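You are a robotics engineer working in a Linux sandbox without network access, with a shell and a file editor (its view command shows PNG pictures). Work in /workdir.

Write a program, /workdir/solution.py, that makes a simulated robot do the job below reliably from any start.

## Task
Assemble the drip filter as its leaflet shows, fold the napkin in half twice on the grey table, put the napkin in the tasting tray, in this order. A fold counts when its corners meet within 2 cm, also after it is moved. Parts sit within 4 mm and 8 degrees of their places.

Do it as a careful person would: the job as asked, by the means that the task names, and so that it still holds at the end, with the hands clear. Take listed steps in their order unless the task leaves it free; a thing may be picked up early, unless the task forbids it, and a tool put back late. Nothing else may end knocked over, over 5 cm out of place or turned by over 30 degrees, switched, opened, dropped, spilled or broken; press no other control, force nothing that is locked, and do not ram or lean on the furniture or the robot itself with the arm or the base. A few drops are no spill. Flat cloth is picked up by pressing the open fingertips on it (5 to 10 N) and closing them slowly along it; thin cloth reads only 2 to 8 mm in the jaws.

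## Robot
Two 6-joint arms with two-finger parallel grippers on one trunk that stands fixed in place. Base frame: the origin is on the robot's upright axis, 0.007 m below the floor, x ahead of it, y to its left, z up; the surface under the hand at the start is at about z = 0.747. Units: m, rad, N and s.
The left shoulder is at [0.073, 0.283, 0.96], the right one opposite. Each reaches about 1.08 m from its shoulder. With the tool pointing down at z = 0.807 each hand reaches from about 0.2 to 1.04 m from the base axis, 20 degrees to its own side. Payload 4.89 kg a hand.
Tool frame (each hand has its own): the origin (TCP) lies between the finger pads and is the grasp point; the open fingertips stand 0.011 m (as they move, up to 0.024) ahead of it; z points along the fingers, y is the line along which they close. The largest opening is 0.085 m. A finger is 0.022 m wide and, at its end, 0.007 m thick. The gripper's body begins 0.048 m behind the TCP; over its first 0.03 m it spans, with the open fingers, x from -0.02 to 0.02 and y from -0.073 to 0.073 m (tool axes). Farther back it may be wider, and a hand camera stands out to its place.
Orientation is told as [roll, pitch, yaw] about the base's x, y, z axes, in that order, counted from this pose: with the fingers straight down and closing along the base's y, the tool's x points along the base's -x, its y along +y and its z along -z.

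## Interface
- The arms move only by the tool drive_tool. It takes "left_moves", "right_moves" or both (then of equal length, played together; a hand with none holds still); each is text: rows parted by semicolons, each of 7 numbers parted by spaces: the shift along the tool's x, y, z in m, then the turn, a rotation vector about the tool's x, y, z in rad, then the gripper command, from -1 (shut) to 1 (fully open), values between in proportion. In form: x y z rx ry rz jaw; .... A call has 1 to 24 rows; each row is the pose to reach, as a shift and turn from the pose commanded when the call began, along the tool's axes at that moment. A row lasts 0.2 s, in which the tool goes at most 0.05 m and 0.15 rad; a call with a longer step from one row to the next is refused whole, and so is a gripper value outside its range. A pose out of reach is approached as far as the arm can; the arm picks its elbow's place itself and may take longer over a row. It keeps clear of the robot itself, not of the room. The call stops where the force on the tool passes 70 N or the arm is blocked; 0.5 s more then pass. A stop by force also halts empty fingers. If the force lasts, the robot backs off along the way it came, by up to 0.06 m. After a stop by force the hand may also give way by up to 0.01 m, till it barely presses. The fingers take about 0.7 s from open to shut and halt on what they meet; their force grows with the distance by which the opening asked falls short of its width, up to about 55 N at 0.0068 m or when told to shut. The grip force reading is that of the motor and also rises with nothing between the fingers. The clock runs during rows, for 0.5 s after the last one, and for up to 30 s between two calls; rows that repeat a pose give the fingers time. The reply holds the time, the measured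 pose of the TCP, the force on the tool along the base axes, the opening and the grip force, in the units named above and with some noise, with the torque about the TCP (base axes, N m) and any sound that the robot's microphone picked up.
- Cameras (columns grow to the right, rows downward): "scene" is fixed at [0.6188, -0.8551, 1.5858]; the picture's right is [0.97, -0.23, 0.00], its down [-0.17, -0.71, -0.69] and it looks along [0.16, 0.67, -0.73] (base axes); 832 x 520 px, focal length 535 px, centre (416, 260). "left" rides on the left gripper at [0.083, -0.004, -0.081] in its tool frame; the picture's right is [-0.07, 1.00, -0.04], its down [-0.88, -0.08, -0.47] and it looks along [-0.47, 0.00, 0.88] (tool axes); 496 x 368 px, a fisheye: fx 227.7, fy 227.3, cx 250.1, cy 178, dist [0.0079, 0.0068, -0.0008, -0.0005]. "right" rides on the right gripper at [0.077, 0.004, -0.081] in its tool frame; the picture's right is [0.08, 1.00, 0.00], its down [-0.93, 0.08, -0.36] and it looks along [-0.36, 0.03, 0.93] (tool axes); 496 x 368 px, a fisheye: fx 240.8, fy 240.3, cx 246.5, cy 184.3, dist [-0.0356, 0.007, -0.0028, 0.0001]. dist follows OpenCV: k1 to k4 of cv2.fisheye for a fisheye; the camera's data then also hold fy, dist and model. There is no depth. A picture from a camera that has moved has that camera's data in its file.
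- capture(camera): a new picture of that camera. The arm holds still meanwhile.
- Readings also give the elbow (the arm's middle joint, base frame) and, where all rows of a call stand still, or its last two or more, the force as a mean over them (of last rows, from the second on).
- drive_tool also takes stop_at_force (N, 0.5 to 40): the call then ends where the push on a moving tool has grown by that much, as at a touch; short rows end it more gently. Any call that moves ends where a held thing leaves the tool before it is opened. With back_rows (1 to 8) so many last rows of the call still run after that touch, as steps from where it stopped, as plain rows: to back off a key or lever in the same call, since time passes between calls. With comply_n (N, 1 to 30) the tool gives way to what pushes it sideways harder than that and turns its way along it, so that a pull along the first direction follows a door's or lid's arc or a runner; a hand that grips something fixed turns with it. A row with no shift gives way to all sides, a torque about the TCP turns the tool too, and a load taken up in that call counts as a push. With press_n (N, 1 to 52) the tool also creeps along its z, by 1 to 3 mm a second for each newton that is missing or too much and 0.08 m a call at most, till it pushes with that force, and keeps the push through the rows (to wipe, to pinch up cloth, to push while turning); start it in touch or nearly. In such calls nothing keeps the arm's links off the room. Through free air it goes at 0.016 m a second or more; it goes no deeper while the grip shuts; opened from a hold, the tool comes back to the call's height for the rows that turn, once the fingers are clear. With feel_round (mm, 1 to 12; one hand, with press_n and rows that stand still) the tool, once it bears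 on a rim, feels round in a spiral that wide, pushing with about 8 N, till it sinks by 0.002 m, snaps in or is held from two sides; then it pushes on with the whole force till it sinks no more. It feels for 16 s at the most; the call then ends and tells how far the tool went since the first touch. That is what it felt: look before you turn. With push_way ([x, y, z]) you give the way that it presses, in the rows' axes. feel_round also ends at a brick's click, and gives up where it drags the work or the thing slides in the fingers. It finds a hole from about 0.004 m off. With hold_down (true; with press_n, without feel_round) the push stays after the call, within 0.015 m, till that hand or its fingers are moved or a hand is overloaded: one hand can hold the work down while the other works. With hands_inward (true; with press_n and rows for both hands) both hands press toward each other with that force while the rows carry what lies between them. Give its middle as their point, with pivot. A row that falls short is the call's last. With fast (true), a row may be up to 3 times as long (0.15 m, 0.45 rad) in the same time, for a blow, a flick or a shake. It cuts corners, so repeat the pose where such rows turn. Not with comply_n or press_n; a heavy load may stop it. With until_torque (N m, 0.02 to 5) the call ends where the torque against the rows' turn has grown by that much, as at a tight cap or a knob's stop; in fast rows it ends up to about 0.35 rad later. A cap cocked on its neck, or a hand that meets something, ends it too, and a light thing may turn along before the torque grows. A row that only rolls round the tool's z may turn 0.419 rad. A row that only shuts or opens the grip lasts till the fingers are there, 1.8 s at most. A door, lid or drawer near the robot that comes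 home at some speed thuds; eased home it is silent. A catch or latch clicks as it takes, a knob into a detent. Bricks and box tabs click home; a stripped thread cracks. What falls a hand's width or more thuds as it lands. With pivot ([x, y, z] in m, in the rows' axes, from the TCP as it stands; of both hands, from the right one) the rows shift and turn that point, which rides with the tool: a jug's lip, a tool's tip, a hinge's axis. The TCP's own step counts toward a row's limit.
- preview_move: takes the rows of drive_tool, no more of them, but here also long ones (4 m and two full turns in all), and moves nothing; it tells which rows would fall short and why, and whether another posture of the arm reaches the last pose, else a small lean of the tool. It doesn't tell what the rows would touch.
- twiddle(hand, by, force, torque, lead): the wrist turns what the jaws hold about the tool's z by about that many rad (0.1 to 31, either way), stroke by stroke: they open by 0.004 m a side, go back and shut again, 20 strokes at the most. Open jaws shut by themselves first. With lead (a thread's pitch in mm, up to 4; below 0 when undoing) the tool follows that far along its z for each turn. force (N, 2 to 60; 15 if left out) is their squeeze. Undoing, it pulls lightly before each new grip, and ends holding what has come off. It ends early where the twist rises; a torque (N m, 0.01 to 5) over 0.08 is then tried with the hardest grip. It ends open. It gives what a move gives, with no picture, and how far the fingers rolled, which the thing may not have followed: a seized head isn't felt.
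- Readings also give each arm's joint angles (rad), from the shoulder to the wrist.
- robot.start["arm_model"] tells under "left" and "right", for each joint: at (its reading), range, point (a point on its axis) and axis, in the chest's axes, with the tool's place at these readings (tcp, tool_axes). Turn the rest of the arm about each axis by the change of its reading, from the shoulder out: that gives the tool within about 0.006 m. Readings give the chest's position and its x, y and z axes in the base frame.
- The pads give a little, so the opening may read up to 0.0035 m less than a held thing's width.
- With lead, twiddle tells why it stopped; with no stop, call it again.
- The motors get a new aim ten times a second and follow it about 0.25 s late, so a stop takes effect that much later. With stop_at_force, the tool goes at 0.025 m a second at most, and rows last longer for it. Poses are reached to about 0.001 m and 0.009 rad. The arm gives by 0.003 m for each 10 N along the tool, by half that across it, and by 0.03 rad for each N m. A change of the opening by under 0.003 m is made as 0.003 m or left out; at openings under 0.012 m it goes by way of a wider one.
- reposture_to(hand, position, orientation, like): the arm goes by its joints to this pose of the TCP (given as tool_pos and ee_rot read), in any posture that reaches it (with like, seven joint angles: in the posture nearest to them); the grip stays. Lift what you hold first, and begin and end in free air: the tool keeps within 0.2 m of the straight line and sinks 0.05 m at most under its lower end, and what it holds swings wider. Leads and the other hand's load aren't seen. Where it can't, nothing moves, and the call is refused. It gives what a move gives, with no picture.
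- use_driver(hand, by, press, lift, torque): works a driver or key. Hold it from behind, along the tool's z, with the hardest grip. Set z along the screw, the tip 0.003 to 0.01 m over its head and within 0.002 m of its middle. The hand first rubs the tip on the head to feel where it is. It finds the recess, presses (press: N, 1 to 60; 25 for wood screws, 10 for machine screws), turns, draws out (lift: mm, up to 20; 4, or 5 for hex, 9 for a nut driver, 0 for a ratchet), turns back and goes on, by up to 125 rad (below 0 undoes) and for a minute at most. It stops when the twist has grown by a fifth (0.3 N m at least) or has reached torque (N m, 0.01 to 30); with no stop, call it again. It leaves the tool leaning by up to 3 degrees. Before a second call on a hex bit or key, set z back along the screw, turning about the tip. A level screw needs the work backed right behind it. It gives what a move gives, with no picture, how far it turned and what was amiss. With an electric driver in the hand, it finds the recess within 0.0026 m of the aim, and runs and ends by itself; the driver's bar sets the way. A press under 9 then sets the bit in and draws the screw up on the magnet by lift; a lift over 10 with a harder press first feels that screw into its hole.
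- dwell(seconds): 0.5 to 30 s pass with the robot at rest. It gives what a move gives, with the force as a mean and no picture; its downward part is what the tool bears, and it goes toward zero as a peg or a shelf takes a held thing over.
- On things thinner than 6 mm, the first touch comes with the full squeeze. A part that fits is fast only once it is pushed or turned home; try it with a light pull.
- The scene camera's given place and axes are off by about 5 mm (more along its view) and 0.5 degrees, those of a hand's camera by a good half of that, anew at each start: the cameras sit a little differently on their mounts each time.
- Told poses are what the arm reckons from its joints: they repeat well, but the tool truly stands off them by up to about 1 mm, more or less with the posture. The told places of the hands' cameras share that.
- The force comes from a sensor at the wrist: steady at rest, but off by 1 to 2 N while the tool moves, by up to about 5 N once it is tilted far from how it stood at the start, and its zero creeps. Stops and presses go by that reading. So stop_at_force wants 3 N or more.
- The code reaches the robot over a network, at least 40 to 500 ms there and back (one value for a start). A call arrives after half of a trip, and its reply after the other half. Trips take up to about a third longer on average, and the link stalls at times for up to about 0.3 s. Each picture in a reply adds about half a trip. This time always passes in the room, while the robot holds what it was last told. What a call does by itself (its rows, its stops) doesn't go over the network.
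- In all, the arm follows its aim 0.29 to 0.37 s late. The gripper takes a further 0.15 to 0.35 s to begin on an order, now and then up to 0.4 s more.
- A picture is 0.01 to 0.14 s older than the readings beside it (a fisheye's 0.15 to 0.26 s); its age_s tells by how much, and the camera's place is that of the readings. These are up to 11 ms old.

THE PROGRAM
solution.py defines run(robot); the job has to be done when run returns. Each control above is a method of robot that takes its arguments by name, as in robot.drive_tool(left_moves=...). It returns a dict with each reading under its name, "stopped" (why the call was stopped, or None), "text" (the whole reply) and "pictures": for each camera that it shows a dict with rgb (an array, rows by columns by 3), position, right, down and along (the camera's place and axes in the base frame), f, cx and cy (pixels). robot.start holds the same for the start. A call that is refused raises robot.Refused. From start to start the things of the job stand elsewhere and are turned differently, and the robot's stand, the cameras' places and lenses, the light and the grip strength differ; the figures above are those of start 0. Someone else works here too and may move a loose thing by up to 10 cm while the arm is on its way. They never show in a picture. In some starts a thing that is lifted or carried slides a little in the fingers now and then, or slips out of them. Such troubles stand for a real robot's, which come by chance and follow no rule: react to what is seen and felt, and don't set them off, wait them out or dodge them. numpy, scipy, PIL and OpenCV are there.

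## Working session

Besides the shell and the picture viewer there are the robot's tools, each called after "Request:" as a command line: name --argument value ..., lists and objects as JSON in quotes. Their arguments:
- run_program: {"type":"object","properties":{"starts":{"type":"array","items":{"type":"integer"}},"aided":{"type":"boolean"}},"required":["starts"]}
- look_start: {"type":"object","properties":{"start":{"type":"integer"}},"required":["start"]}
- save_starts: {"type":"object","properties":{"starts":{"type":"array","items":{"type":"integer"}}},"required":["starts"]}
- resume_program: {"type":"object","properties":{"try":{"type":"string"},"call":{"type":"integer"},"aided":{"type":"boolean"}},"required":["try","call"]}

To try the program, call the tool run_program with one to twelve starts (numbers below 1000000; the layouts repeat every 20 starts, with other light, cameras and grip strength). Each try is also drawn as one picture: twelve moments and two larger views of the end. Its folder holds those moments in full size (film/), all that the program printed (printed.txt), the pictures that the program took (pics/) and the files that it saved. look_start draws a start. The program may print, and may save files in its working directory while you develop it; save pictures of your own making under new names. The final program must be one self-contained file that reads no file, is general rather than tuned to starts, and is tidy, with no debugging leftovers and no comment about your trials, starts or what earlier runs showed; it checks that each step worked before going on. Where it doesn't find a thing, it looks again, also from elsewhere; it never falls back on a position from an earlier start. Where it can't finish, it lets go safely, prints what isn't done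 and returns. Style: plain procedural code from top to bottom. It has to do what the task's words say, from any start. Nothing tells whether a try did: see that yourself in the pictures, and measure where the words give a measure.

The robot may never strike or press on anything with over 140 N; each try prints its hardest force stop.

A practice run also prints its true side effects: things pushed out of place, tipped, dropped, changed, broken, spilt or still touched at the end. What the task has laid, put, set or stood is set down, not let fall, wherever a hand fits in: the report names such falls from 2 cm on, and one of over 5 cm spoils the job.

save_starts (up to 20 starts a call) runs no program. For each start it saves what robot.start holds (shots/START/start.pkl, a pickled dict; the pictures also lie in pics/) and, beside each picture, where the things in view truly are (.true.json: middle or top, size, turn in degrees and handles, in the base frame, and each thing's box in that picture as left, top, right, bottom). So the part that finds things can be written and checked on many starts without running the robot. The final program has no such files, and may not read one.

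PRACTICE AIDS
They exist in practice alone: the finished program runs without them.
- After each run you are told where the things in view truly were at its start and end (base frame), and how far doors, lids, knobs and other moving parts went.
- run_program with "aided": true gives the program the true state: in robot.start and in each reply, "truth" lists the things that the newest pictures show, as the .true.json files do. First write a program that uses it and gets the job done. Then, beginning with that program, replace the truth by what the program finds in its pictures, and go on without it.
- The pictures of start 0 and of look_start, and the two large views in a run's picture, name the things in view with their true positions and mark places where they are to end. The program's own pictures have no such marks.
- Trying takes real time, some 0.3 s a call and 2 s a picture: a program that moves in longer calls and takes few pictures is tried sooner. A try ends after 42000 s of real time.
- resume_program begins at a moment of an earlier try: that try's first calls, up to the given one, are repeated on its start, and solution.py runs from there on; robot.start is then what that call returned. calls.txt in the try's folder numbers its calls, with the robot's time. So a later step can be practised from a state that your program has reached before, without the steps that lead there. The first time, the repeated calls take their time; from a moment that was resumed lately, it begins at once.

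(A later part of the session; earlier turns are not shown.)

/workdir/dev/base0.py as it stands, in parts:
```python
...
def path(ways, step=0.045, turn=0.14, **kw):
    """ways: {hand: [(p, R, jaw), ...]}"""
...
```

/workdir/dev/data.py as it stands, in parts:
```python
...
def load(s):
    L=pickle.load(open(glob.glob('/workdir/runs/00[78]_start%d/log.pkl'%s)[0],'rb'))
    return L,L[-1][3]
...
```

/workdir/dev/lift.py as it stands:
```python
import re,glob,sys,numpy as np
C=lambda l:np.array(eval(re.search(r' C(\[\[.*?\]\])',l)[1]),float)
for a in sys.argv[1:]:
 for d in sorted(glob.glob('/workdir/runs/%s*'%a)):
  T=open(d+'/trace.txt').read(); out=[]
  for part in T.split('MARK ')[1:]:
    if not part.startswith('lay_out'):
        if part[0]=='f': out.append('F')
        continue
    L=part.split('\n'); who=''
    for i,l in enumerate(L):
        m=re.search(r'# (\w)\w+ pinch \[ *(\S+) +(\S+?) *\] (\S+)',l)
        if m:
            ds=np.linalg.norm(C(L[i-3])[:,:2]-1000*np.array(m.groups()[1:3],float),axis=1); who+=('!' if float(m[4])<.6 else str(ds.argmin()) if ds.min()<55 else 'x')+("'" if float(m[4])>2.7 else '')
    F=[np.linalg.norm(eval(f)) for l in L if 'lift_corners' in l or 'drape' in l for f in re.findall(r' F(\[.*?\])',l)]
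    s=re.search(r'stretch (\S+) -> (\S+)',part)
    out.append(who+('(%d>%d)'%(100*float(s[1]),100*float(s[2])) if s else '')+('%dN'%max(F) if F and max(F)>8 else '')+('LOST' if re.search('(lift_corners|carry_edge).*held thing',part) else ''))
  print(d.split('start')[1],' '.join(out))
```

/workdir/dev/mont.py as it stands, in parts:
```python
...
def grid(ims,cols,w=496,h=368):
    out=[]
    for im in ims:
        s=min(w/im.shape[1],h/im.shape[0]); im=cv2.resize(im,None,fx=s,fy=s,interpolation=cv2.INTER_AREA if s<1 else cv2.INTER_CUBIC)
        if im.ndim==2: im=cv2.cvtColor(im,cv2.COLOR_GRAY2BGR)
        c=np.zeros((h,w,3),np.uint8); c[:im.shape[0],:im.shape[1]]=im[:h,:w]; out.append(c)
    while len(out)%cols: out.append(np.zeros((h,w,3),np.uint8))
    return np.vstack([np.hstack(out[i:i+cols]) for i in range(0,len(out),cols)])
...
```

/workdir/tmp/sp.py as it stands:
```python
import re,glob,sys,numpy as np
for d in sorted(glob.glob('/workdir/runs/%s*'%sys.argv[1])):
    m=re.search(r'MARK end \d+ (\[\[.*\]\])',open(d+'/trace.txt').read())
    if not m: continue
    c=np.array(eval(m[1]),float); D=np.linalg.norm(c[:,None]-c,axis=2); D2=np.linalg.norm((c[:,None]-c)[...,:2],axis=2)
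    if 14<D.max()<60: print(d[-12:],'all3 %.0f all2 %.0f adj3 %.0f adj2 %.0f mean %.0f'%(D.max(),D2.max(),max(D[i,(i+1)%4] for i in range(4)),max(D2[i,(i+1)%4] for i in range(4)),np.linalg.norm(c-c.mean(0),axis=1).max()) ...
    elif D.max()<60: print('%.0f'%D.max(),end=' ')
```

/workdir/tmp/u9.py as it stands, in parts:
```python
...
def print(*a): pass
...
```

Request:
run_program --starts '[112,113,114,115,116,117,118,119,120,121,122,123]' --aided true

```text
start 112: the simulator could not run this start; take another

start 113: the program ran to its end; ended at 709 s after 333 calls; force stops 0; side effects: none; picture: runs/045_start113/film.png
truly, at the start (base frame, m): coaster middle [0.932, 0.272, 0.749], turned -153.0 degrees; tasting glass middle [0.803, 0.236, 0.781], turned -20.0 degrees; filter plate middle [0.7, 0.205, 0.751], turned -18.0 degrees; filter cup middle [0.872, 0.363, 0.767], turned -135.0 degrees; filter press middle [0.903, 0.066, 0.762], turned -107.0 degrees; filter lid middle [0.729, 0.08, 0.756], turned 164.0 degrees; napkin middle [0.837, -0.096, 0.759], its own corners [[0.766, -0.083, 0.743], [0.81, 0.003, 0.749], [0.926, -0.009, 0.743], [0.82, -0.242, 0.743]], 35% lying open; grey table top [0.971, -0.068, 0.742], turned -83.0 degrees; tasting tray top [0.845, -0.427, 0.747], turned -89.0 degrees; tower lid middle [0.659, 0.511, 0.756], turned -122.0 degrees; drip spreader middle [0.757, 0.505, 0.751], turned -109.0 degrees; water vessel middle [0.677, 0.6, 0.778], turned -70.0 degrees; ceramic filter middle [0.776, 0.574, 0.782], turned -81.0 degrees; coffee cylinder middle [0.886, 0.495, 0.771], turned -49.0 degrees; knurled dome nut middle [0.591, 0.601, 0.754], turned -29.0 degrees; tower pillar middle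 [0.63, 0.658, 0.774], turned -89.0 degrees
truly, at the end (base frame, m): coaster middle [0.867, 0.315, 0.749], turned -174.0 degrees; tasting glass middle [0.867, 0.315, 0.786], turned -13.0 degrees; filter plate middle [0.867, 0.314, 0.827], turned -7.0 degrees; filter cup middle [0.868, 0.314, 0.851], turned -80.0 degrees; filter lid middle [0.869, 0.314, 0.883], turned -175.0 degrees; napkin middle [0.847, -0.438, 0.753], its own corners [[0.766, -0.509, 0.749], [0.759, -0.504, 0.75], [0.766, -0.506, 0.751], [0.768, -0.508, 0.748]], 24% lying open; grey table top [0.971, -0.068, 0.742], turned -83.0 degrees; tasting tray top [0.845, -0.427, 0.747], turned -89.0 degrees; knurled dome nut middle [0.591, 0.601, 0.754], turned -29.0 degrees; tower lid middle [0.659, 0.511, 0.756], turned -122.0 degrees; tower pillar middle [0.63, 0.658, 0.774], turned -89.0 degrees; water vessel middle [0.677, 0.6, 0.778], turned -70.0 degrees; knurled dome nut middle [0.571, 0.701, 0.754], turned -86.0 degrees; tower pillar middle [0.695, 0.689, 0.774], turned -32.0 degrees; drip spreader middle [0.757, 0.505, 0.751], turned -109.0 degrees; ceramic filter middle [0.776, 0.574, 0.782], turned -81.0 degrees

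start 114: the simulator could not run this start; take another

start 115: the program ran to its end; ended at 919 s after 404 calls; force stops 0; side effects: none; picture: runs/045_start115/film.png
truly, at the start (base frame, m): coaster middle [0.943, -0.202, 0.746], turned -153.0 degrees; tasting glass middle [0.956, 0.063, 0.778], turned 146.0 degrees; filter plate middle [0.739, 0.052, 0.748], turned 89.0 degrees; filter cup middle [0.742, -0.25, 0.764], turned 37.0 degrees; filter press middle [0.906, -0.111, 0.759], turned -54.0 degrees; filter lid middle [0.82, -0.044, 0.754], turned -89.0 degrees; napkin middle [0.793, -0.384, 0.758], its own corners [[0.765, -0.339, 0.741], [0.889, -0.357, 0.742], [0.942, -0.401, 0.741], [0.692, -0.452, 0.741]], 29% lying open; grey table top [0.918, -0.354, 0.74], turned -96.0 degrees; tasting tray top [0.764, -0.675, 0.745], turned -96.0 degrees; tower lid middle [0.689, 0.188, 0.754], turned -54.0 degrees; tasting tray middle [0.764, -0.675, 0.755], turned -96.0 degrees
truly, at the end (base frame, m): coaster middle [0.851, 0.052, 0.746], turned -139.0 degrees; tasting glass middle [0.852, 0.052, 0.783], turned 155.0 degrees; filter plate middle [0.852, 0.053, 0.823], turned 93.0 degrees; filter cup middle [0.852, 0.052, 0.847], turned -8.0 degrees; filter lid middle [0.852, 0.053, 0.878], turned -60.0 degrees; napkin middle [0.762, -0.677, 0.75], its own corners [[0.673, -0.743, 0.762], [0.686, -0.747, 0.75], [0.673, -0.745, 0.746], [0.68, -0.746, 0.747]], 26% lying open; grey table top [0.918, -0.354, 0.74], turned -96.0 degrees; tasting tray top [0.764, -0.675, 0.745], turned -96.0 degrees; knurled dome nut middle [0.697, 0.501, 0.751], turned -145.0 degrees; tower pillar middle [0.747, 0.483, 0.772], turned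 -73.0 degrees; knurled dome nut middle [0.71, 0.374, 0.751], turned -81.0 degrees; tower pillar middle [0.758, 0.552, 0.772], turned -137.0 degrees

start 116: the program ran to its end; ended at 1602 s after 649 calls; force stops 0; side effects: none; picture: runs/045_start116/film.png
truly, at the start (base frame, m): coaster middle [0.922, -0.225, 0.744], turned -29.0 degrees; tasting glass middle [0.921, -0.086, 0.775], turned -28.0 degrees; filter plate middle [0.812, -0.003, 0.746], turned -39.0 degrees; filter cup middle [0.988, -0.152, 0.762], turned 72.0 degrees; filter press middle [0.768, -0.121, 0.757], turned -18.0 degrees; filter lid middle [0.72, 0.011, 0.751], turned 161.0 degrees; napkin middle [0.796, -0.433, 0.752], its own corners [[0.784, -0.375, 0.739], [0.847, -0.347, 0.744], [0.869, -0.529, 0.739], [0.671, -0.472, 0.739]], 35% lying open; grey table top [0.869, -0.397, 0.738], turned -104.0 degrees; tasting tray top [0.66, -0.696, 0.743], turned -102.0 degrees; tasting tray middle [0.66, -0.696, 0.751], turned -102.0 degrees; tower lid middle [0.736, 0.25, 0.752], turned -49.0 degrees
truly, at the end (base frame, m): coaster middle [0.845, 0.032, 0.744], turned -4.0 degrees; tasting glass middle [0.845, 0.033, 0.781], turned -13.0 degrees; filter plate middle [0.846, 0.032, 0.82], turned -36.0 degrees; filter cup middle [0.846, 0.033, 0.843], turned 87.0 degrees; filter lid middle [0.845, 0.033, 0.875], turned 169.0 degrees; napkin middle [0.656, -0.701, 0.749], its own corners [[0.566, -0.76, 0.745], [0.567, -0.76, 0.755], [0.568, -0.758, 0.756], [0.568, -0.766, 0.743]], 25% lying open; grey table top [0.869, -0.397, 0.738], turned -104.0 degrees; tasting tray top [0.66, -0.696, 0.743], turned -102.0 degrees; tasting tray middle [0.66,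 -0.696, 0.751], turned -102.0 degrees

start 117: the program ran to its end; ended at 868 s after 395 calls; force stops 0; side effects: none; picture: runs/045_start117/film.png
truly, at the start (base frame, m): coaster middle [0.651, 0.15, 0.753], turned -174.0 degrees; tasting glass middle [0.959, 0.024, 0.788], turned 73.0 degrees; filter plate middle [0.709, 0.252, 0.756], turned -118.0 degrees; filter cup middle [0.767, -0.026, 0.773], turned 8.0 degrees; filter press middle [0.849, 0.168, 0.768], turned -30.0 degrees; filter lid middle [0.67, -0.002, 0.761], turned 70.0 degrees; napkin middle [0.765, -0.22, 0.762], its own corners [[0.713, -0.196, 0.747], [0.765, -0.121, 0.747], [0.913, -0.215, 0.747], [0.707, -0.351, 0.75]], 38% lying open; grey table top [0.904, -0.204, 0.747], turned -95.0 degrees; tasting tray top [0.664, -0.511, 0.751], turned -95.0 degrees; tasting tray middle [0.664, -0.511, 0.76], turned -95.0 degrees; tower lid middle [0.662, 0.389, 0.761], turned -77.0 degrees; water vessel middle [0.723, 0.457, 0.783], turned -67.0 degrees
truly, at the end (base frame, m): coaster middle [0.878, 0.202, 0.753], turned -163.0 degrees; tasting glass middle [0.878, 0.202, 0.794], turned 83.0 degrees; filter plate middle [0.879, 0.202, 0.837], turned -118.0 degrees; filter cup middle [0.879, 0.203, 0.863], turned 25.0 degrees; filter lid middle [0.879, 0.204, 0.898], turned 90.0 degrees; napkin middle [0.667, -0.523, 0.758], its own corners [[0.575, -0.581, 0.756], [0.57, -0.578, 0.753], [0.573, -0.578, 0.753], [0.572, -0.576, 0.752]], 24% lying open; grey table top [0.904, -0.204, 0.747], turned -95.0 degrees; tasting tray top [0.664, -0.511, 0.751], turned -95.0 degrees; tasting tray middle [0.664, -0.511, 0.76], turned -95.0 degrees; tower lid middle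 [0.662, 0.389, 0.761], turned -77.0 degrees; water vessel middle [0.723, 0.457, 0.783], turned -67.0 degrees; tower pillar middle [0.796, 0.549, 0.775], turned -112.0 degrees

start 118: the program ran to its end; ended at 1157 s after 510 calls; force stops 0; side effects: none; picture: runs/045_start118/film.png
truly, at the start (base frame, m): coaster middle [0.788, -0.119, 0.752], turned 169.0 degrees; tasting glass middle [0.993, 0.135, 0.784], turned -41.0 degrees; filter plate middle [0.701, 0.132, 0.754], turned -167.0 degrees; filter cup middle [0.998, -0.025, 0.77], turned -16.0 degrees; filter press middle [0.746, 0.05, 0.765], turned 132.0 degrees; filter lid middle [0.822, 0.01, 0.759], turned 105.0 degrees; napkin middle [0.814, -0.275, 0.762], its own corners [[0.794, -0.242, 0.746], [0.853, -0.191, 0.746], [0.919, -0.271, 0.763], [0.727, -0.361, 0.746]], 25% lying open; grey table top [0.939, -0.269, 0.745], turned -94.0 degrees; tasting tray top [0.759, -0.6, 0.75], turned -103.0 degrees; tower lid middle [0.693, 0.28, 0.759], turned -123.0 degrees; water vessel middle [0.767, 0.39, 0.786], turned -57.0 degrees; drip spreader middle [0.817, 0.326, 0.754], turned -54.0 degrees
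truly, at the end (base frame, m): coaster middle [0.867, 0.14, 0.752], turned 165.0 degrees; tasting glass middle [0.867, 0.141, 0.79], turned 76.0 degrees; filter plate middle [0.867, 0.142, 0.831], turned -162.0 degrees; filter cup middle [0.867, 0.142, 0.855], turned 4.0 degrees; filter lid middle [0.868, 0.142, 0.888], turned 115.0 degrees; napkin middle [0.756, -0.604, 0.753], its own corners [[0.665, -0.661, 0.761], [0.662, -0.658, 0.764], [0.658, -0.656, 0.754], [0.659, -0.657, 0.75]], 26% lying open; grey table top [0.939, -0.269, 0.745], turned -94.0 degrees; tasting tray top [0.759, -0.6, 0.75], turned -103.0 degrees; knurled dome nut middle [0.697, 0.469, 0.756], turned -82.0 degrees; knurled dome nut middle [0.686, 0.569, 0.756], turned -59.0 degrees; water vessel middle [0.767, 0.39, 0.786], turned -57.0 degrees; tower pillar middle [0.768, 0.573, 0.775], turned -98.0 degrees; tower lid middle [0.693, 0.28, 0.759], turned -123.0 degrees; tower pillar middle [0.798, 0.532, 0.775], turned -78.0 degrees; tasting tray middle [0.759, -0.6, 0.758], turned -103.0 degrees

start 119: the program ran to its end; ended at 817 s after 358 calls; force stops 0; side effects: none; picture: runs/045_start119/film.png
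truly, at the start (base frame, m): coaster middle [0.823, 0.174, 0.74], turned -86.0 degrees; tasting glass middle [0.92, 0.035, 0.775], turned -48.0 degrees; filter plate middle [0.949, 0.299, 0.742], turned 100.0 degrees; filter cup middle [0.682, 0.208, 0.76], turned 92.0 degrees; filter press middle [0.676, 0.315, 0.754], turned -9.0 degrees; filter lid middle [0.747, 0.312, 0.748], turned -76.0 degrees; napkin middle [0.823, -0.11, 0.75], its own corners [[0.788, -0.073, 0.733], [0.852, -0.088, 0.779], [0.944, -0.067, 0.733], [0.753, -0.204, 0.733]], 32% lying open; grey table top [0.96, -0.09, 0.733], turned -86.0 degrees; tasting tray top [0.822, -0.448, 0.737], turned -84.0 degrees; tower lid middle [0.644, 0.446, 0.747], turned -88.0 degrees; tasting tray middle [0.822, -0.448, 0.746], turned -84.0 degrees; water vessel middle [0.663, 0.537, 0.767], turned -117.0 degrees; drip spreader middle [0.756, 0.486, 0.741], turned -62.0 degrees
truly, at the end (base frame, m): coaster middle [0.868, 0.299, 0.74], turned -99.0 degrees; tasting glass middle [0.869, 0.299, 0.781], turned 128.0 degrees; filter plate middle [0.87, 0.3, 0.826], turned 97.0 degrees; filter cup middle [0.871, 0.3, 0.852], turned 103.0 degrees; filter lid middle [0.87, 0.3, 0.888], turned -63.0 degrees; napkin middle [0.828, -0.462, 0.743], its own corners [[0.749, -0.535, 0.738], [0.75, -0.538, 0.743], [0.744, -0.536, 0.739], [0.753, -0.531, 0.739]], 23% lying open; grey table top [0.96, -0.09, 0.733], turned -86.0 degrees; tasting tray top [0.822, -0.448, 0.737], turned -84.0 degrees; water vessel middle [0.663, 0.537, 0.767], turned -117.0 degrees; tower lid middle [0.644, 0.446, 0.747], turned -88.0 degrees; knurled dome nut middle [0.588, 0.646, 0.744], turned -68.0 degrees; knurled dome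 nut middle [0.638, 0.676, 0.744], turned -134.0 degrees; tower pillar middle [0.724, 0.616, 0.765], turned -83.0 degrees; drip spreader middle [0.756, 0.486, 0.741], turned -62.0 degrees; tower pillar middle [0.692, 0.706, 0.765], turned -70.0 degrees

start 120: the program ran to its end; ended at 1092 s after 443 calls; force stops 0; side effects: none; picture: runs/045_start120/film.png
truly, at the start (base frame, m): coaster middle [0.932, 0.117, 0.753], turned -28.0 degrees; tasting glass middle [0.859, 0.391, 0.785], turned -75.0 degrees; filter plate middle [0.64, 0.238, 0.755], turned 139.0 degrees; filter cup middle [0.915, 0.199, 0.771], turned -176.0 degrees; filter press middle [0.691, 0.343, 0.766], turned 3.0 degrees; filter lid middle [0.594, 0.333, 0.76], turned 37.0 degrees; napkin middle [0.814, -0.053, 0.763], its own corners [[0.787, -0.008, 0.748], [0.835, 0.042, 0.764], [0.899, -0.027, 0.749], [0.724, -0.156, 0.748]], 31% lying open; grey table top [0.942, -0.001, 0.747], turned -78.0 degrees; tasting tray top [0.867, -0.36, 0.752], turned -78.0 degrees; tower lid middle [0.572, 0.465, 0.761], turned -71.0 degrees; drip spreader middle [0.684, 0.545, 0.756], turned -84.0 degrees; water vessel middle [0.606, 0.595, 0.787], turned -111.0 degrees; coffee cylinder middle [0.828, 0.562, 0.776], turned -54.0 degrees
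truly, at the end (base frame, m): coaster middle [0.798, 0.376, 0.753], turned 9.0 degrees; tasting glass middle [0.797, 0.377, 0.79], turned -76.0 degrees; filter plate middle [0.798, 0.376, 0.83], turned 151.0 degrees; filter cup middle [0.798, 0.376, 0.854], turned -165.0 degrees; filter lid middle [0.798, 0.376, 0.886], turned 42.0 degrees; napkin middle [0.867, -0.371, 0.758], its own corners [[0.807, -0.458, 0.761], [0.797, -0.457, 0.755], [0.803, -0.454, 0.754], [0.798, -0.457, 0.753]], 25% lying open; grey table top [0.942, -0.001, 0.747], turned -78.0 degrees; tasting tray top [0.867, -0.36, 0.752], turned -78.0 degrees; tower lid middle [0.572, 0.465, 0.761], turned -71.0 degrees; water vessel middle [0.606, 0.595, 0.787], turned -111.0 degrees; tower pillar middle [0.589, 0.68, 0.778], turned -99.0 degrees; drip spreader middle [0.684, 0.545, 0.756], turned -84.0 degrees; knurled dome nut middle [0.542, 0.71, 0.758], turned -55.0 degrees; ceramic filter middle [0.678, 0.619, 0.786], turned -95.0 degrees; knurled dome nut middle [0.466, 0.765, 0.758], turned -67.0 degrees; tower pillar middle [0.571, 0.78, 0.778], turned -77.0 degrees

start 121: the program ran to its end; ended at 948 s after 405 calls; force stops 0; side effects: none; picture: runs/045_start121/film.png
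truly, at the start (base frame, m): coaster middle [0.883, -0.217, 0.745], turned 8.0 degrees; tasting glass middle [0.803, 0.074, 0.78], turned 91.0 degrees; filter plate middle [0.649, -0.033, 0.747], turned 79.0 degrees; filter cup middle [0.793, -0.008, 0.765], turned 93.0 degrees; filter press middle [1.009, -0.011, 0.759], turned 173.0 degrees; filter lid middle [0.739, -0.179, 0.753], turned 1.0 degrees; napkin middle [0.768, -0.386, 0.752], its own corners [[0.743, -0.342, 0.738], [0.806, -0.292, 0.746], [0.874, -0.362, 0.738], [0.673, -0.476, 0.738]], 33% lying open; grey table top [0.897, -0.352, 0.738], turned -99.0 degrees; tasting tray top [0.75, -0.667, 0.742], turned -92.0 degrees; tasting tray middle [0.75, -0.667, 0.751], turned -92.0 degrees; tower lid middle [0.715, 0.188, 0.752], turned -91.0 degrees
truly, at the end (base frame, m): coaster middle [0.864, 0.069, 0.745], turned 1.0 degrees; tasting glass middle [0.863, 0.069, 0.786], turned 104.0 degrees; filter plate middle [0.864, 0.069, 0.831], turned 95.0 degrees; filter cup middle [0.863, 0.069, 0.857], turned 66.0 degrees; filter lid middle [0.863, 0.068, 0.892], turned 20.0 degrees; napkin middle [0.751, -0.683, 0.749], its own corners [[0.661, -0.743, 0.743], [0.668, -0.743, 0.749], [0.662, -0.745, 0.745], [0.662, -0.742, 0.744]], 25% lying open; grey table top [0.897, -0.352, 0.738], turned -99.0 degrees; tasting tray top [0.75, -0.667, 0.743], turned -92.0 degrees; water vessel middle [0.734, 0.363, 0.778], turned -95.0 degrees; knurled dome nut middle [0.738, 0.49, 0.749], turned -96.0 degrees; knurled dome nut middle [0.77, 0.529, 0.749], turned -114.0 degrees

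start 122: the program ran to its end; ended at 1689 s after 770 calls; force stops 0; side effects: none; picture: runs/045_start122/film.png
truly, at the start (base frame, m): coaster middle [0.728, 0.262, 0.757], turned 108.0 degrees; tasting glass middle [0.911, 0.255, 0.79], turned 14.0 degrees; filter plate middle [0.698, 0.031, 0.759], turned -64.0 degrees; filter cup middle [0.795, -0.025, 0.776], turned 76.0 degrees; filter press middle [0.748, 0.126, 0.771], turned 48.0 degrees; filter lid middle [0.919, 0.13, 0.764], turned -104.0 degrees; napkin middle [0.893, -0.13, 0.769], its own corners [[0.887, -0.081, 0.75], [0.928, -0.029, 0.762], [0.98, -0.127, 0.75], [0.771, -0.206, 0.75]], 25% lying open; grey table top [1.002, -0.096, 0.75], turned -82.0 degrees; tasting tray top [0.925, -0.434, 0.755], turned -84.0 degrees; tasting tray middle [0.925, -0.434, 0.763], turned -84.0 degrees; tower lid middle [0.699, 0.409, 0.764], turned -33.0 degrees
truly, at the end (base frame, m): coaster middle [0.888, 0.292, 0.757], turned 113.0 degrees; tasting glass middle [0.889, 0.293, 0.797], turned 14.0 degrees; filter plate middle [0.889, 0.293, 0.84], turned -41.0 degrees; filter cup middle [0.889, 0.294, 0.865], turned 102.0 degrees; filter lid middle [0.889, 0.293, 0.9], turned -89.0 degrees; napkin middle [0.924, -0.442, 0.759], its own corners [[0.851, -0.523, 0.767], [0.845, -0.519, 0.758], [0.86, -0.529, 0.755], [0.855, -0.523, 0.755]], 26% lying open; grey table top [1.002, -0.096, 0.75], turned -82.0 degrees; tasting tray top [0.925, -0.434, 0.755], turned -84.0 degrees; tower lid middle [0.699, 0.409, 0.764], turned -33.0 degrees

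start 123: the program ran to its end; ended at 900 s after 415 calls; force stops 0; side effects: none; picture: runs/045_start123/film.png
truly, at the start (base frame, m): coaster middle [0.883, 0.086, 0.748], turned -163.0 degrees; tasting glass middle [0.853, 0.232, 0.779], turned -3.0 degrees; filter plate middle [0.986, 0.184, 0.75], turned -174.0 degrees; filter cup middle [0.73, 0.169, 0.766], turned -64.0 degrees; filter press middle [0.776, 0.035, 0.761], turned -130.0 degrees; filter lid middle [0.769, -0.132, 0.756], turned -111.0 degrees; napkin middle [0.809, -0.24, 0.758], its own corners [[0.785, -0.194, 0.743], [0.858, -0.151, 0.743], [0.889, -0.272, 0.743], [0.71, -0.329, 0.743]], 34% lying open; grey table top [0.971, -0.197, 0.742], turned -88.0 degrees; tasting tray top [0.793, -0.54, 0.747], turned -94.0 degrees; tasting tray middle [0.793, -0.54, 0.756], turned -94.0 degrees; knurled dome nut middle [0.637, 0.617, 0.753], turned -96.0 degrees; tower pillar middle [0.701, 0.602, 0.774], turned -45.0 degrees; knurled dome nut middle [0.684, 0.551, 0.753], turned -62.0 degrees; water vessel middle [0.687, 0.446, 0.779], turned -95.0 degrees
truly, at the end (base frame, m): coaster middle [0.868, 0.205, 0.748], turned 171.0 degrees; tasting glass middle [0.868, 0.205, 0.785], turned 30.0 degrees; filter plate middle [0.868, 0.206, 0.825], turned -95.0 degrees; filter cup middle [0.867, 0.206, 0.848], turned -58.0 degrees; filter lid middle [0.867, 0.206, 0.879], turned -6.0 degrees; napkin middle [0.788, -0.546, 0.75], its own corners [[0.706, -0.614, 0.759], [0.698, -0.614, 0.751], [0.701, -0.62, 0.751], [0.702, -0.617, 0.748]], 27% lying open; grey table top [0.971, -0.197, 0.742], turned -88.0 degrees; tasting tray top [0.793, -0.54, 0.747],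 turned -94.0 degrees; water vessel middle [0.687, 0.446, 0.779], turned -95.0 degrees; knurled dome nut middle [0.684, 0.551, 0.753], turned -62.0 degrees; tower pillar middle [0.744, 0.493, 0.774], turned -62.0 degrees; tower lid middle [0.669, 0.31, 0.756], turned -65.0 degrees
```

```bash
cd /workdir; python3 dev/res.py 045 | sed 's/high\[\([^]]\{0,30\}\)[^]]*\]/high[\1]/' | cut -c1-260; python3 dev/lift.py 045 | cut -c1-300; python3 tmp/sp.py 045
```

```text
/workdir/runs/045_start112 [Errno 2] No such file or directory: '/workdir/runs/045_start112/trace.txt'
113 709s LFFFT lost[] search0 miss0 high[0.5 0.7 0.6 0.6 0.7] cpu 21 | off 2 tilt 0 dz -0 -0 0 1 1 1 | spread 10 tray [  1. -11.]
/workdir/runs/045_start114 [Errno 2] No such file or directory: '/workdir/runs/045_start114/trace.txt'
115 918s LFFFT lost[] search1 miss0 high[0.2 0.1 0.3 0.4 0.2] cpu 28 | off 1 tilt 0 dz -0 -0 0 1 1 0 | spread 18 tray [-2. -2.]
116 1602s LLLLLFLFLFFFT lost['lift_corners'] search0 miss0 high[0.1 0.2 3.1 3.0 1.1 0.0 0.1] cpu 37 | off 1 tilt 0 dz -0 -0 -0 -1 1 -0 | spread 15 tray [-3. -6.]
117 868s LLFFFFT lost[] search0 miss0 high[0.1 0.4 0.7 0.7 0.5] cpu 24 | off 1 tilt 0 dz -1 0 -0 0 1 1 | spread 7 tray [  4. -12.]
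118 1157s LLLLLLFFFT lost['glass'] search2 miss0 high[0.2 0.3 3.0 0.2 0.2 0.1] cpu 49 | off 1 tilt 0 dz 0 -0 -0 -1 1 -0 | spread 14 tray [-3. -4.]
119 817s LFFFFT lost[] search0 miss0 high[0.2 0.3 0.8 1.0 0.7] cpu 21 | off 1 tilt 0 dz 1 0 1 1 1 2 | spread 10 tray [  5. -14.]
120 1092s LLLLLFFFT lost[] search0 miss0 high[0.2 0.1 -0.1 0.1 -4.1] cpu 36 | off 1 tilt 0 dz -1 -1 -0 0 -0 0 | spread 12 tray [ -2. -11.]
121 948s LLLFFFT lost[] search0 miss0 high[0.2 0.4 0.9 1.3 1.0] cpu 28 | off 1 tilt 0 dz 0 -0 1 1 1 1 | spread 9 tray [  4. -16.]
122 1689s LLLLLLLLLFLFFFFT lost[] search0 miss0 high[0.3 0.2 14.7 16.7 14.6 3.2 3.8] cpu 54 | off 2 tilt 0 dz 0 0 0 0 1 1 | spread 18 tray [-2. -8.]
123 900s LFFFFFT lost[] search0 miss0 high[0.5 0.8 0.7 0.6 1.2] cpu 21 | off 1 tilt 0 dz 0 1 1 1 1 1 | spread 12 tray [-5. -6.]Traceback (most recent call last):
  File "/workdir/dev/lift.py", line 5, in <module>
    T=open(d+'/trace.txt').read(); out=[]
      ~~~~^^^^^^^^^^^^^^^^
FileNotFoundError: [Errno 2] No such file or directory: '/workdir/runs/045_start112/trace.txt'
Traceback (most recent call last):
  File "/workdir/tmp/sp.py", line 3, in <module>
    m=re.search(r'MARK end \d+ (\[\[.*\]\])',open(d+'/trace.txt').read())
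                                             ~~~~^^^^^^^^^^^^^^^^
FileNotFoundError: [Errno 2] No such file or directory: '/workdir/runs/045_start112/trace.txt'
```

```bash
cd /workdir && ls -la --time-style=full-iso runs/045_start112 runs/045_start114 runs/045_start113 | cut -c1-150; ls runs/045_start11[24]/pics | tail -5; mkdir -p tmp/norun && mv runs/045_start112 runs/045_start114 tmp/norun/; python3 dev/lift.py 045 | cut -c1-300; python3 tmp/sp.py 045; echo; for d in runs/045_*; do grep -B3 "# shade" $d/trace.txt | grep -v " pic \|^--" | grep -B1 shade | grep -v "^--" | sed 's/.* C\[/[/; s/  */ /g; s/, /,/g' | paste - - | sed "s|^|${d##*start} |"; done
```

```text
runs/045_start112:
total 148
drwxr-xr-x   4 agent agent  4096 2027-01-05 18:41:11.687366726 +0000 .
drwxr-xr-x 153 agent agent  4096 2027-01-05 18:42:04.163368939 +0000 ..
drwxr-xr-x   2 agent agent 36864 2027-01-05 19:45:10.132017220 +0000 .link
drwxr-xr-x   2 agent agent 12288 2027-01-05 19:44:25.767182878 +0000 pics
-rw-r--r--   1 agent agent     0 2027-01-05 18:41:11.663366725 +0000 printed.txt
-rw-r--r--   1 agent agent 86207 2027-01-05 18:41:11.326728884 +0000 solution.py

runs/045_start113:
total 32064
drwxr-xr-x   4 agent agent     4096 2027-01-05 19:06:06.815429788 +0000 .
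drwxr-xr-x 153 agent agent     4096 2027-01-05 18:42:04.163368939 +0000 ..
-rw-r--r--   1 agent agent     7336 1970-01-01 00:00:00.000000000 +0000 calls.txt
drwxr-xr-x   2 agent agent     4096 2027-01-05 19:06:06.791429787 +0000 film
-rw-r--r--   1 agent agent  1590441 1970-01-01 00:00:00.000000000 +0000 film.png
-rw-r--r--   1 agent agent 31027127 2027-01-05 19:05:31.435428296 +0000 log.pkl
-rw-r--r--   1 agent agent    48610 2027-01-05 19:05:31.439428296 +0000 marks.pkl
drwxr-xr-x   2 agent agent     4096 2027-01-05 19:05:28.753404586 +0000 pics
-rw-r--r--   1 agent agent        0 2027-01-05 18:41:59.871588326 +0000 printed.txt
-rw-r--r--   1 agent agent    86207 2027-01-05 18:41:59.579705097 +0000 solution.py
-rw-r--r--   1 agent agent    46491 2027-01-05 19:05:31.411428295 +0000 trace.txt

runs/045_start114:
total 140
drwxr-xr-x   4 agent agent  4096 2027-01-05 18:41:54.659368538 +0000 .
drwxr-xr-x 153 agent agent  4096 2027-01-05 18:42:04.163368939 +0000 ..
drwxr-xr-x   2 agent agent 36864 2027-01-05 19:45:20.873656363 +0000 .link
drwxr-xr-x   2 agent agent  4096 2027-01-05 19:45:07.551624454 +0000 pics
-rw-r--r--   1 agent agent     0 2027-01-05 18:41:54.635969351 +0000 printed.txt
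-rw-r--r--   1 agent agent 86207 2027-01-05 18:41:54.283346649 +0000 solution.py
619_left.png
636_left.json
636_left.png
637_right.json
637_right.png
113 !32(20>28) F F F
115 !x0(12>24) F F F
116 30(16>28) 32(20>24) 2!1LOST !x1'(26>31) 32(25>26) F 32(28>29) F 32(28>30) F F F
117 30(16>23) 21(27>31) F F F F
118 30(13>27) 32(23>26) 30 3x(18>21) 2 30(22>28) F F F
119 !32(18>30) F F F F
120 !3x(9>13) 0!3(23>23) 12(22>24) 32(28>29) 3!0(26>27) F F F
121 3 3x(18>22) 01(27>29) F F F
122 30(19>30) 23(22>25) 1!! 1!2(26>20) 03'(17>20) 10(23>24) 01(25>27) 01(24>25) 32(25>26) F 21(28>29) F F F F
123 x0(14>16) F F F F F
10 045_start115 all3 18 all2 13 adj3 18 adj2 13 mean 12 [[0, 2, 16], [13, 0, 4], [0, 0, 0], [7, 0, 1]]
045_start116 all3 15 all2 8 adj3 15 adj2 8 mean 8 [[-3, 5, 2], [-2, 5, 12], [-2, 8, 13], [0, 0, 0]]
7 045_start118 all3 14 all2 8 adj3 13 adj2 7 mean 8 [[6, -3, 11], [3, -1, 14], [-1, 1, 4], [0, 0, 0]]
10 12 9 045_start122 all3 18 all2 18 adj3 18 adj2 18 mean 10 [[-8, 7, 12], [-13, 12, 3], [0, 0, 0], [-4, 7, 0]]
12 
113 [[42,-584,0],[40,-249,0],[39,-260,1],[41,-580,1]] 	 # shade [23 18 6 9 9 9 10 7 7 10 8 9 12 8 6] [ 6 7 7 10 8 5 7 8 8 8 6 7 9 8 13]
113 [[42,-584,0],[40,-249,0],[39,-260,1],[41,-580,1]] 	 # shade [15 11 11 8 6 11 14 12 6 5 7 8 10 8 7] [30 12 7 8 8 6 5 7 8 8 10 10 7 6 7]
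113 [[41,-484,1],[33,-478,2],[38,-480,3],[43,-483,0]] 	 # shade [ 8 11 12 10 9 10 9 7 6 8 10 11 8 6 6] [ 9 8 8 9 8 7 5 8 9 7 7 7 9 9 11]
115 [[16,-246,10],[19,-260,2],[30,-578,3],[29,-572,1]] 	 # shade [13 8 22 22 10 7 5 4 6 6 9 8 8 8 4] [14 9 7 8 6 6 7 5 5 7 8 7 5 6 7]
115 [[16,-246,10],[19,-260,2],[30,-578,3],[29,-572,1]] 	 # shade [19 8 8 8 8 8 8 7 7 8 9 9 7 6 6] [5 6 7 7 7 6 5 8 8 6 5 6 7 7 8]
115 [[25,-485,14],[38,-485,5],[27,-485,1],[36,-486,2]] 	 # shade [10 9 12 13 10 6 6 6 6 9 10 9 7 7 5] [ 8 9 8 7 4 5 4 5 5 8 7 6 10 10 6]
116 [[47,-570,15],[48,-250,1],[54,-250,14],[50,-569,15]] 	 # shade [29 9 5 7 7 7 8 8 7 7 9 8 9 12 11] [ 8 8 8 7 7 6 7 9 7 10 10 7 7 7 8]
116 [[47,-570,15],[48,-250,1],[54,-250,14],[50,-569,15]] 	 # shade [26 21 14 7 9 9 9 10 10 10 9 8 7 7 8] [23 12 9 9 8 7 7 9 9 9 8 6 6 7 6]
116 [[54,-471,2],[52,-472,11],[53,-471,14],[57,-479,1]] 	 # shade [24 10 10 8 7 7 7 6 8 10 9 8 6 8 8] [10 7 6 7 7 8 8 8 6 5 7 10 7 9 10]
117 [[31,-255,3],[32,-247,0],[34,-583,0],[37,-582,3]] 	 # shade [13 11 11 12 9 12 10 7 7 7 8 8 10 9 10] [12 12 11 9 14 10 6 9 12 12 11 9 6 7 14]
117 [[31,-255,3],[32,-247,0],[34,-583,0],[37,-582,3]] 	 # shade [15 11 11 10 11 11 10 12 10 9 11 12 11 9 8] [15 15 14 12 8 10 10 10 10 15 14 11 10 12 12]
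117 [[41,-483,4],[36,-482,2],[40,-482,1],[36,-482,0]] 	 # shade [17 10 14 15 9 10 10 9 8 9 11 11 8 10 9] [12 15 13 14 13 8 10 9 9 10 8 7 8 8 9]
118 [[44,-254,11],[47,-252,12],[36,-582,1],[38,-575,9]] 	 # shade [12 11 8 9 10 9 9 8 8 7 4 6 7 8 8] [ 9 9 8 9 10 10 7 8 8 11 12 9 7 7 11]
118 [[44,-254,11],[47,-252,12],[36,-582,1],[38,-575,9]] 	 # shade [26 26 16 10 8 7 11 12 9 7 6 7 8 8 9] [14 10 9 7 8 10 11 9 7 8 8 7 5 6 6]
118 [[42,-469,12],[38,-466,14],[36,-466,4],[37,-467,1]] 	 # shade [12 13 11 9 10 11 11 12 8 8 8 8 7 8 8] [11 9 11 11 7 7 8 8 9 9 9 6 4 6 10]
119 [[47,-576,10],[46,-247,4],[46,-244,1],[50,-574,1]] 	 # shade [20 11 9 8 10 10 8 10 12 11 11 9 8 7 7] [ 9 10 10 10 10 11 14 12 13 12 11 10 8 9 9]
119 [[47,-576,10],[46,-247,4],[46,-244,1],[50,-574,1]] 	 # shade [ 9 8 7 6 11 11 9 8 9 10 9 11 11 10 8] [10 9 14 13 12 7 9 10 11 12 10 8 7 8 8]
119 [[48,-483,1],[44,-482,6],[43,-482,3],[52,-477,2]] 	 # shade [12 11 10 8 8 6 7 7 8 7 8 12 8 10 10] [12 8 11 12 10 8 9 11 11 14 15 14 10 12 15]
120 [[35,-257,6],[39,-250,1],[43,-579,1],[43,-581,6]] 	 # shade [18 10 9 10 12 11 6 7 8 5 5 5 5 7 8] [11 11 10 7 8 7 9 10 10 9 9 9 9 9 8]
120 [[35,-257,6],[39,-250,1],[43,-579,1],[43,-581,6]] 	 # shade [10 9 8 9 11 10 9 9 10 10 7 7 7 8 9] [10 9 6 7 7 5 6 7 9 11 9 6 5 7 7]
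120 [[41,-491,7],[34,-488,3],[43,-486,2],[38,-489,1]] 	 # shade [13 8 13 11 11 10 9 8 8 6 8 5 5 5 5] [8 9 9 7 6 8 9 8 8 8 7 6 6 7 9]
121 [[38,-569,6],[47,-243,3],[42,-240,0],[42,-572,3]] 	 # shade [11 8 7 5 4 5 7 8 7 5 8 9 9 8 5] [ 7 7 9 10 12 12 8 9 9 11 11 8 5 9 10]
121 [[38,-569,6],[47,-243,3],[42,-240,0],[42,-572,3]] 	 # shade [10 9 9 7 5 6 6 6 7 8 8 6 7 6 8] [7 6 6 8 7 7 7 8 6 6 6 6 5 4 7]
121 [[49,-478,0],[51,-473,6],[49,-478,2],[50,-474,1]] 	 # shade [15 14 8 7 7 5 6 6 8 6 5 9 10 8 7] [ 8 8 11 11 10 9 10 10 9 10 9 7 8 10 11]
122 [[38,-257,9],[45,-252,1],[35,-581,3],[42,-581,3]] 	 # shade [10 11 10 11 10 9 6 5 6 7 9 9 7 7 7] [ 7 7 8 7 6 8 8 9 9 9 10 9 8 7 11]
122 [[38,-257,9],[45,-252,1],[35,-581,3],[42,-581,3]] 	 # shade [ 9 10 10 12 12 12 11 13 12 13 10 8 8 9 8] [10 9 7 7 6 6 6 8 9 8 8 8 6 8 9]
122 [[32,-456,13],[27,-451,5],[40,-463,1],[39,-457,0]] 	 # shade [11 11 12 11 9 8 9 10 8 8 9 9 5 7 8] [15 11 10 10 9 7 9 9 8 7 10 10 7 6 7]
123 [[42,-249,10],[43,-243,1],[36,-577,1],[39,-571,10]] 	 # shade [ 8 7 11 10 8 7 6 6 6 7 9 7 6 9 9] [8 6 6 5 5 6 8 8 7 8 8 6 5 6 7]
123 [[42,-249,10],[43,-243,1],[36,-577,1],[39,-571,10]] 	 # shade [8 7 6 9 9 7 6 6 8 8 6 5 7 7 6] [8 7 7 7 9 9 5 4 5 4 8 8 7 4 5]
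123 [[37,-477,12],[30,-477,4],[35,-483,3],[35,-480,1]] 	 # shade [21 6 8 7 7 6 6 5 5 5 5 5 6 6 7] [9 9 8 8 8 6 5 5 7 6 7 6 7 5 5]
```

```bash
cd /workdir && cat tmp/norun/045_start112/pics/$(ls tmp/norun/045_start112/pics | grep json | tail -1) | tr -d ' \n' | cut -c1-400; echo; cat > tmp/nr.py <<'E'
import glob,json,cv2,numpy as np,sys
ims=[]
for d in sys.argv[1:]:
    fs=sorted(glob.glob(d+'/pics/*_right.png'),key=lambda f:int(f.split('/')[-1].split('_')[0])); row=[]
    print(d,fs[-1])
    for f in fs:
        n=int(f.split('/')[-1].split('_')[0]); j=json.load(open(f[:-3]+'json'))
        if n>110 and j['position'][2]>1.16:
            im=cv2.resize(cv2.imread(f)[50:250,130:330],None,fx=1,fy=1); cv2.putText(im,d[-3:]+' %d'%n,(3,12),0,.45,(0,255,255)); row.append(im)
    ims+=row+[row[0]*0]*(-len(row)%8)
cv2.imwrite('tmp/a.png',np.vstack([np.hstack(ims[i:i+8]) for i in range(0,len(ims),8)]))
E
python3 tmp/nr.py tmp/norun/045_start112 tmp/norun/045_start114; free -m; df -h /workdir | tail -1
```

```text
{"position":[0.5804,0.0597,0.9652],"right":[-0.0718,0.9968,-0.0371],"down":[0.8903,0.0808,0.448],"along":[0.4495,-0.0008,-0.8933],"f":239.5,"cx":262.9,"cy":188.8,"fy":239.0,"dist":[-0.0029,-0.002,0.0021,0.0006],"model":"fisheye","age_s":0.19}

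tmp/norun/045_start112 tmp/norun/045_start112/pics/649_right.png
tmp/norun/045_start114 tmp/norun/045_start114/pics/637_right.png
               total        used        free      shared  buff/cache   available
Mem:            3987         404        3045          13         782        3582
Swap:              0           0           0
/dev/vda        252G  9.6G   72G  12% /
```

View /workdir/tmp/a.png

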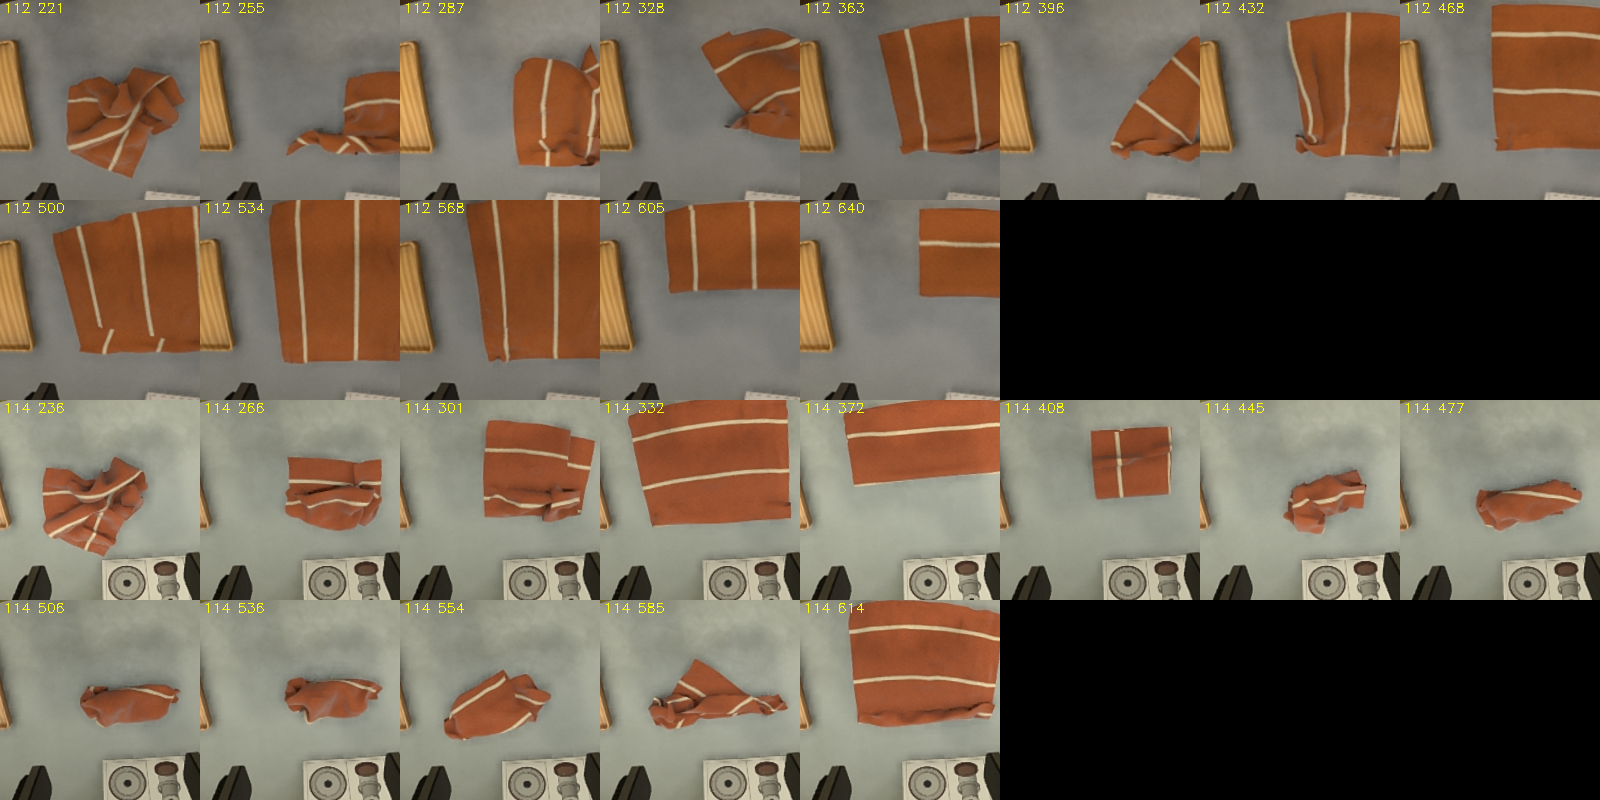

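```bash
cd /workdir && ls tmp/norun/045_start114/pics | grep "^\(36\|37\|38\|39\|40\).*png" | tr '\n' ' '; python3 - <<'E'
import glob,cv2,sys
sys.path.insert(0,'/workdir/dev'); from mont import grid
fs=[f for f in sorted(glob.glob('/workdir/tmp/norun/045_start114/pics/*.png')) if 364<=int(f.split('/')[-1][:3])<=408]
cv2.imwrite('/workdir/tmp/a.png',grid([cv2.imread(f) for f in fs][-8:],4))
E
```

```text
367_right.png 370_right.png 372_right.png 378_right.png 395_left.png 396_right.png 406_right.png 408_right.png 
```

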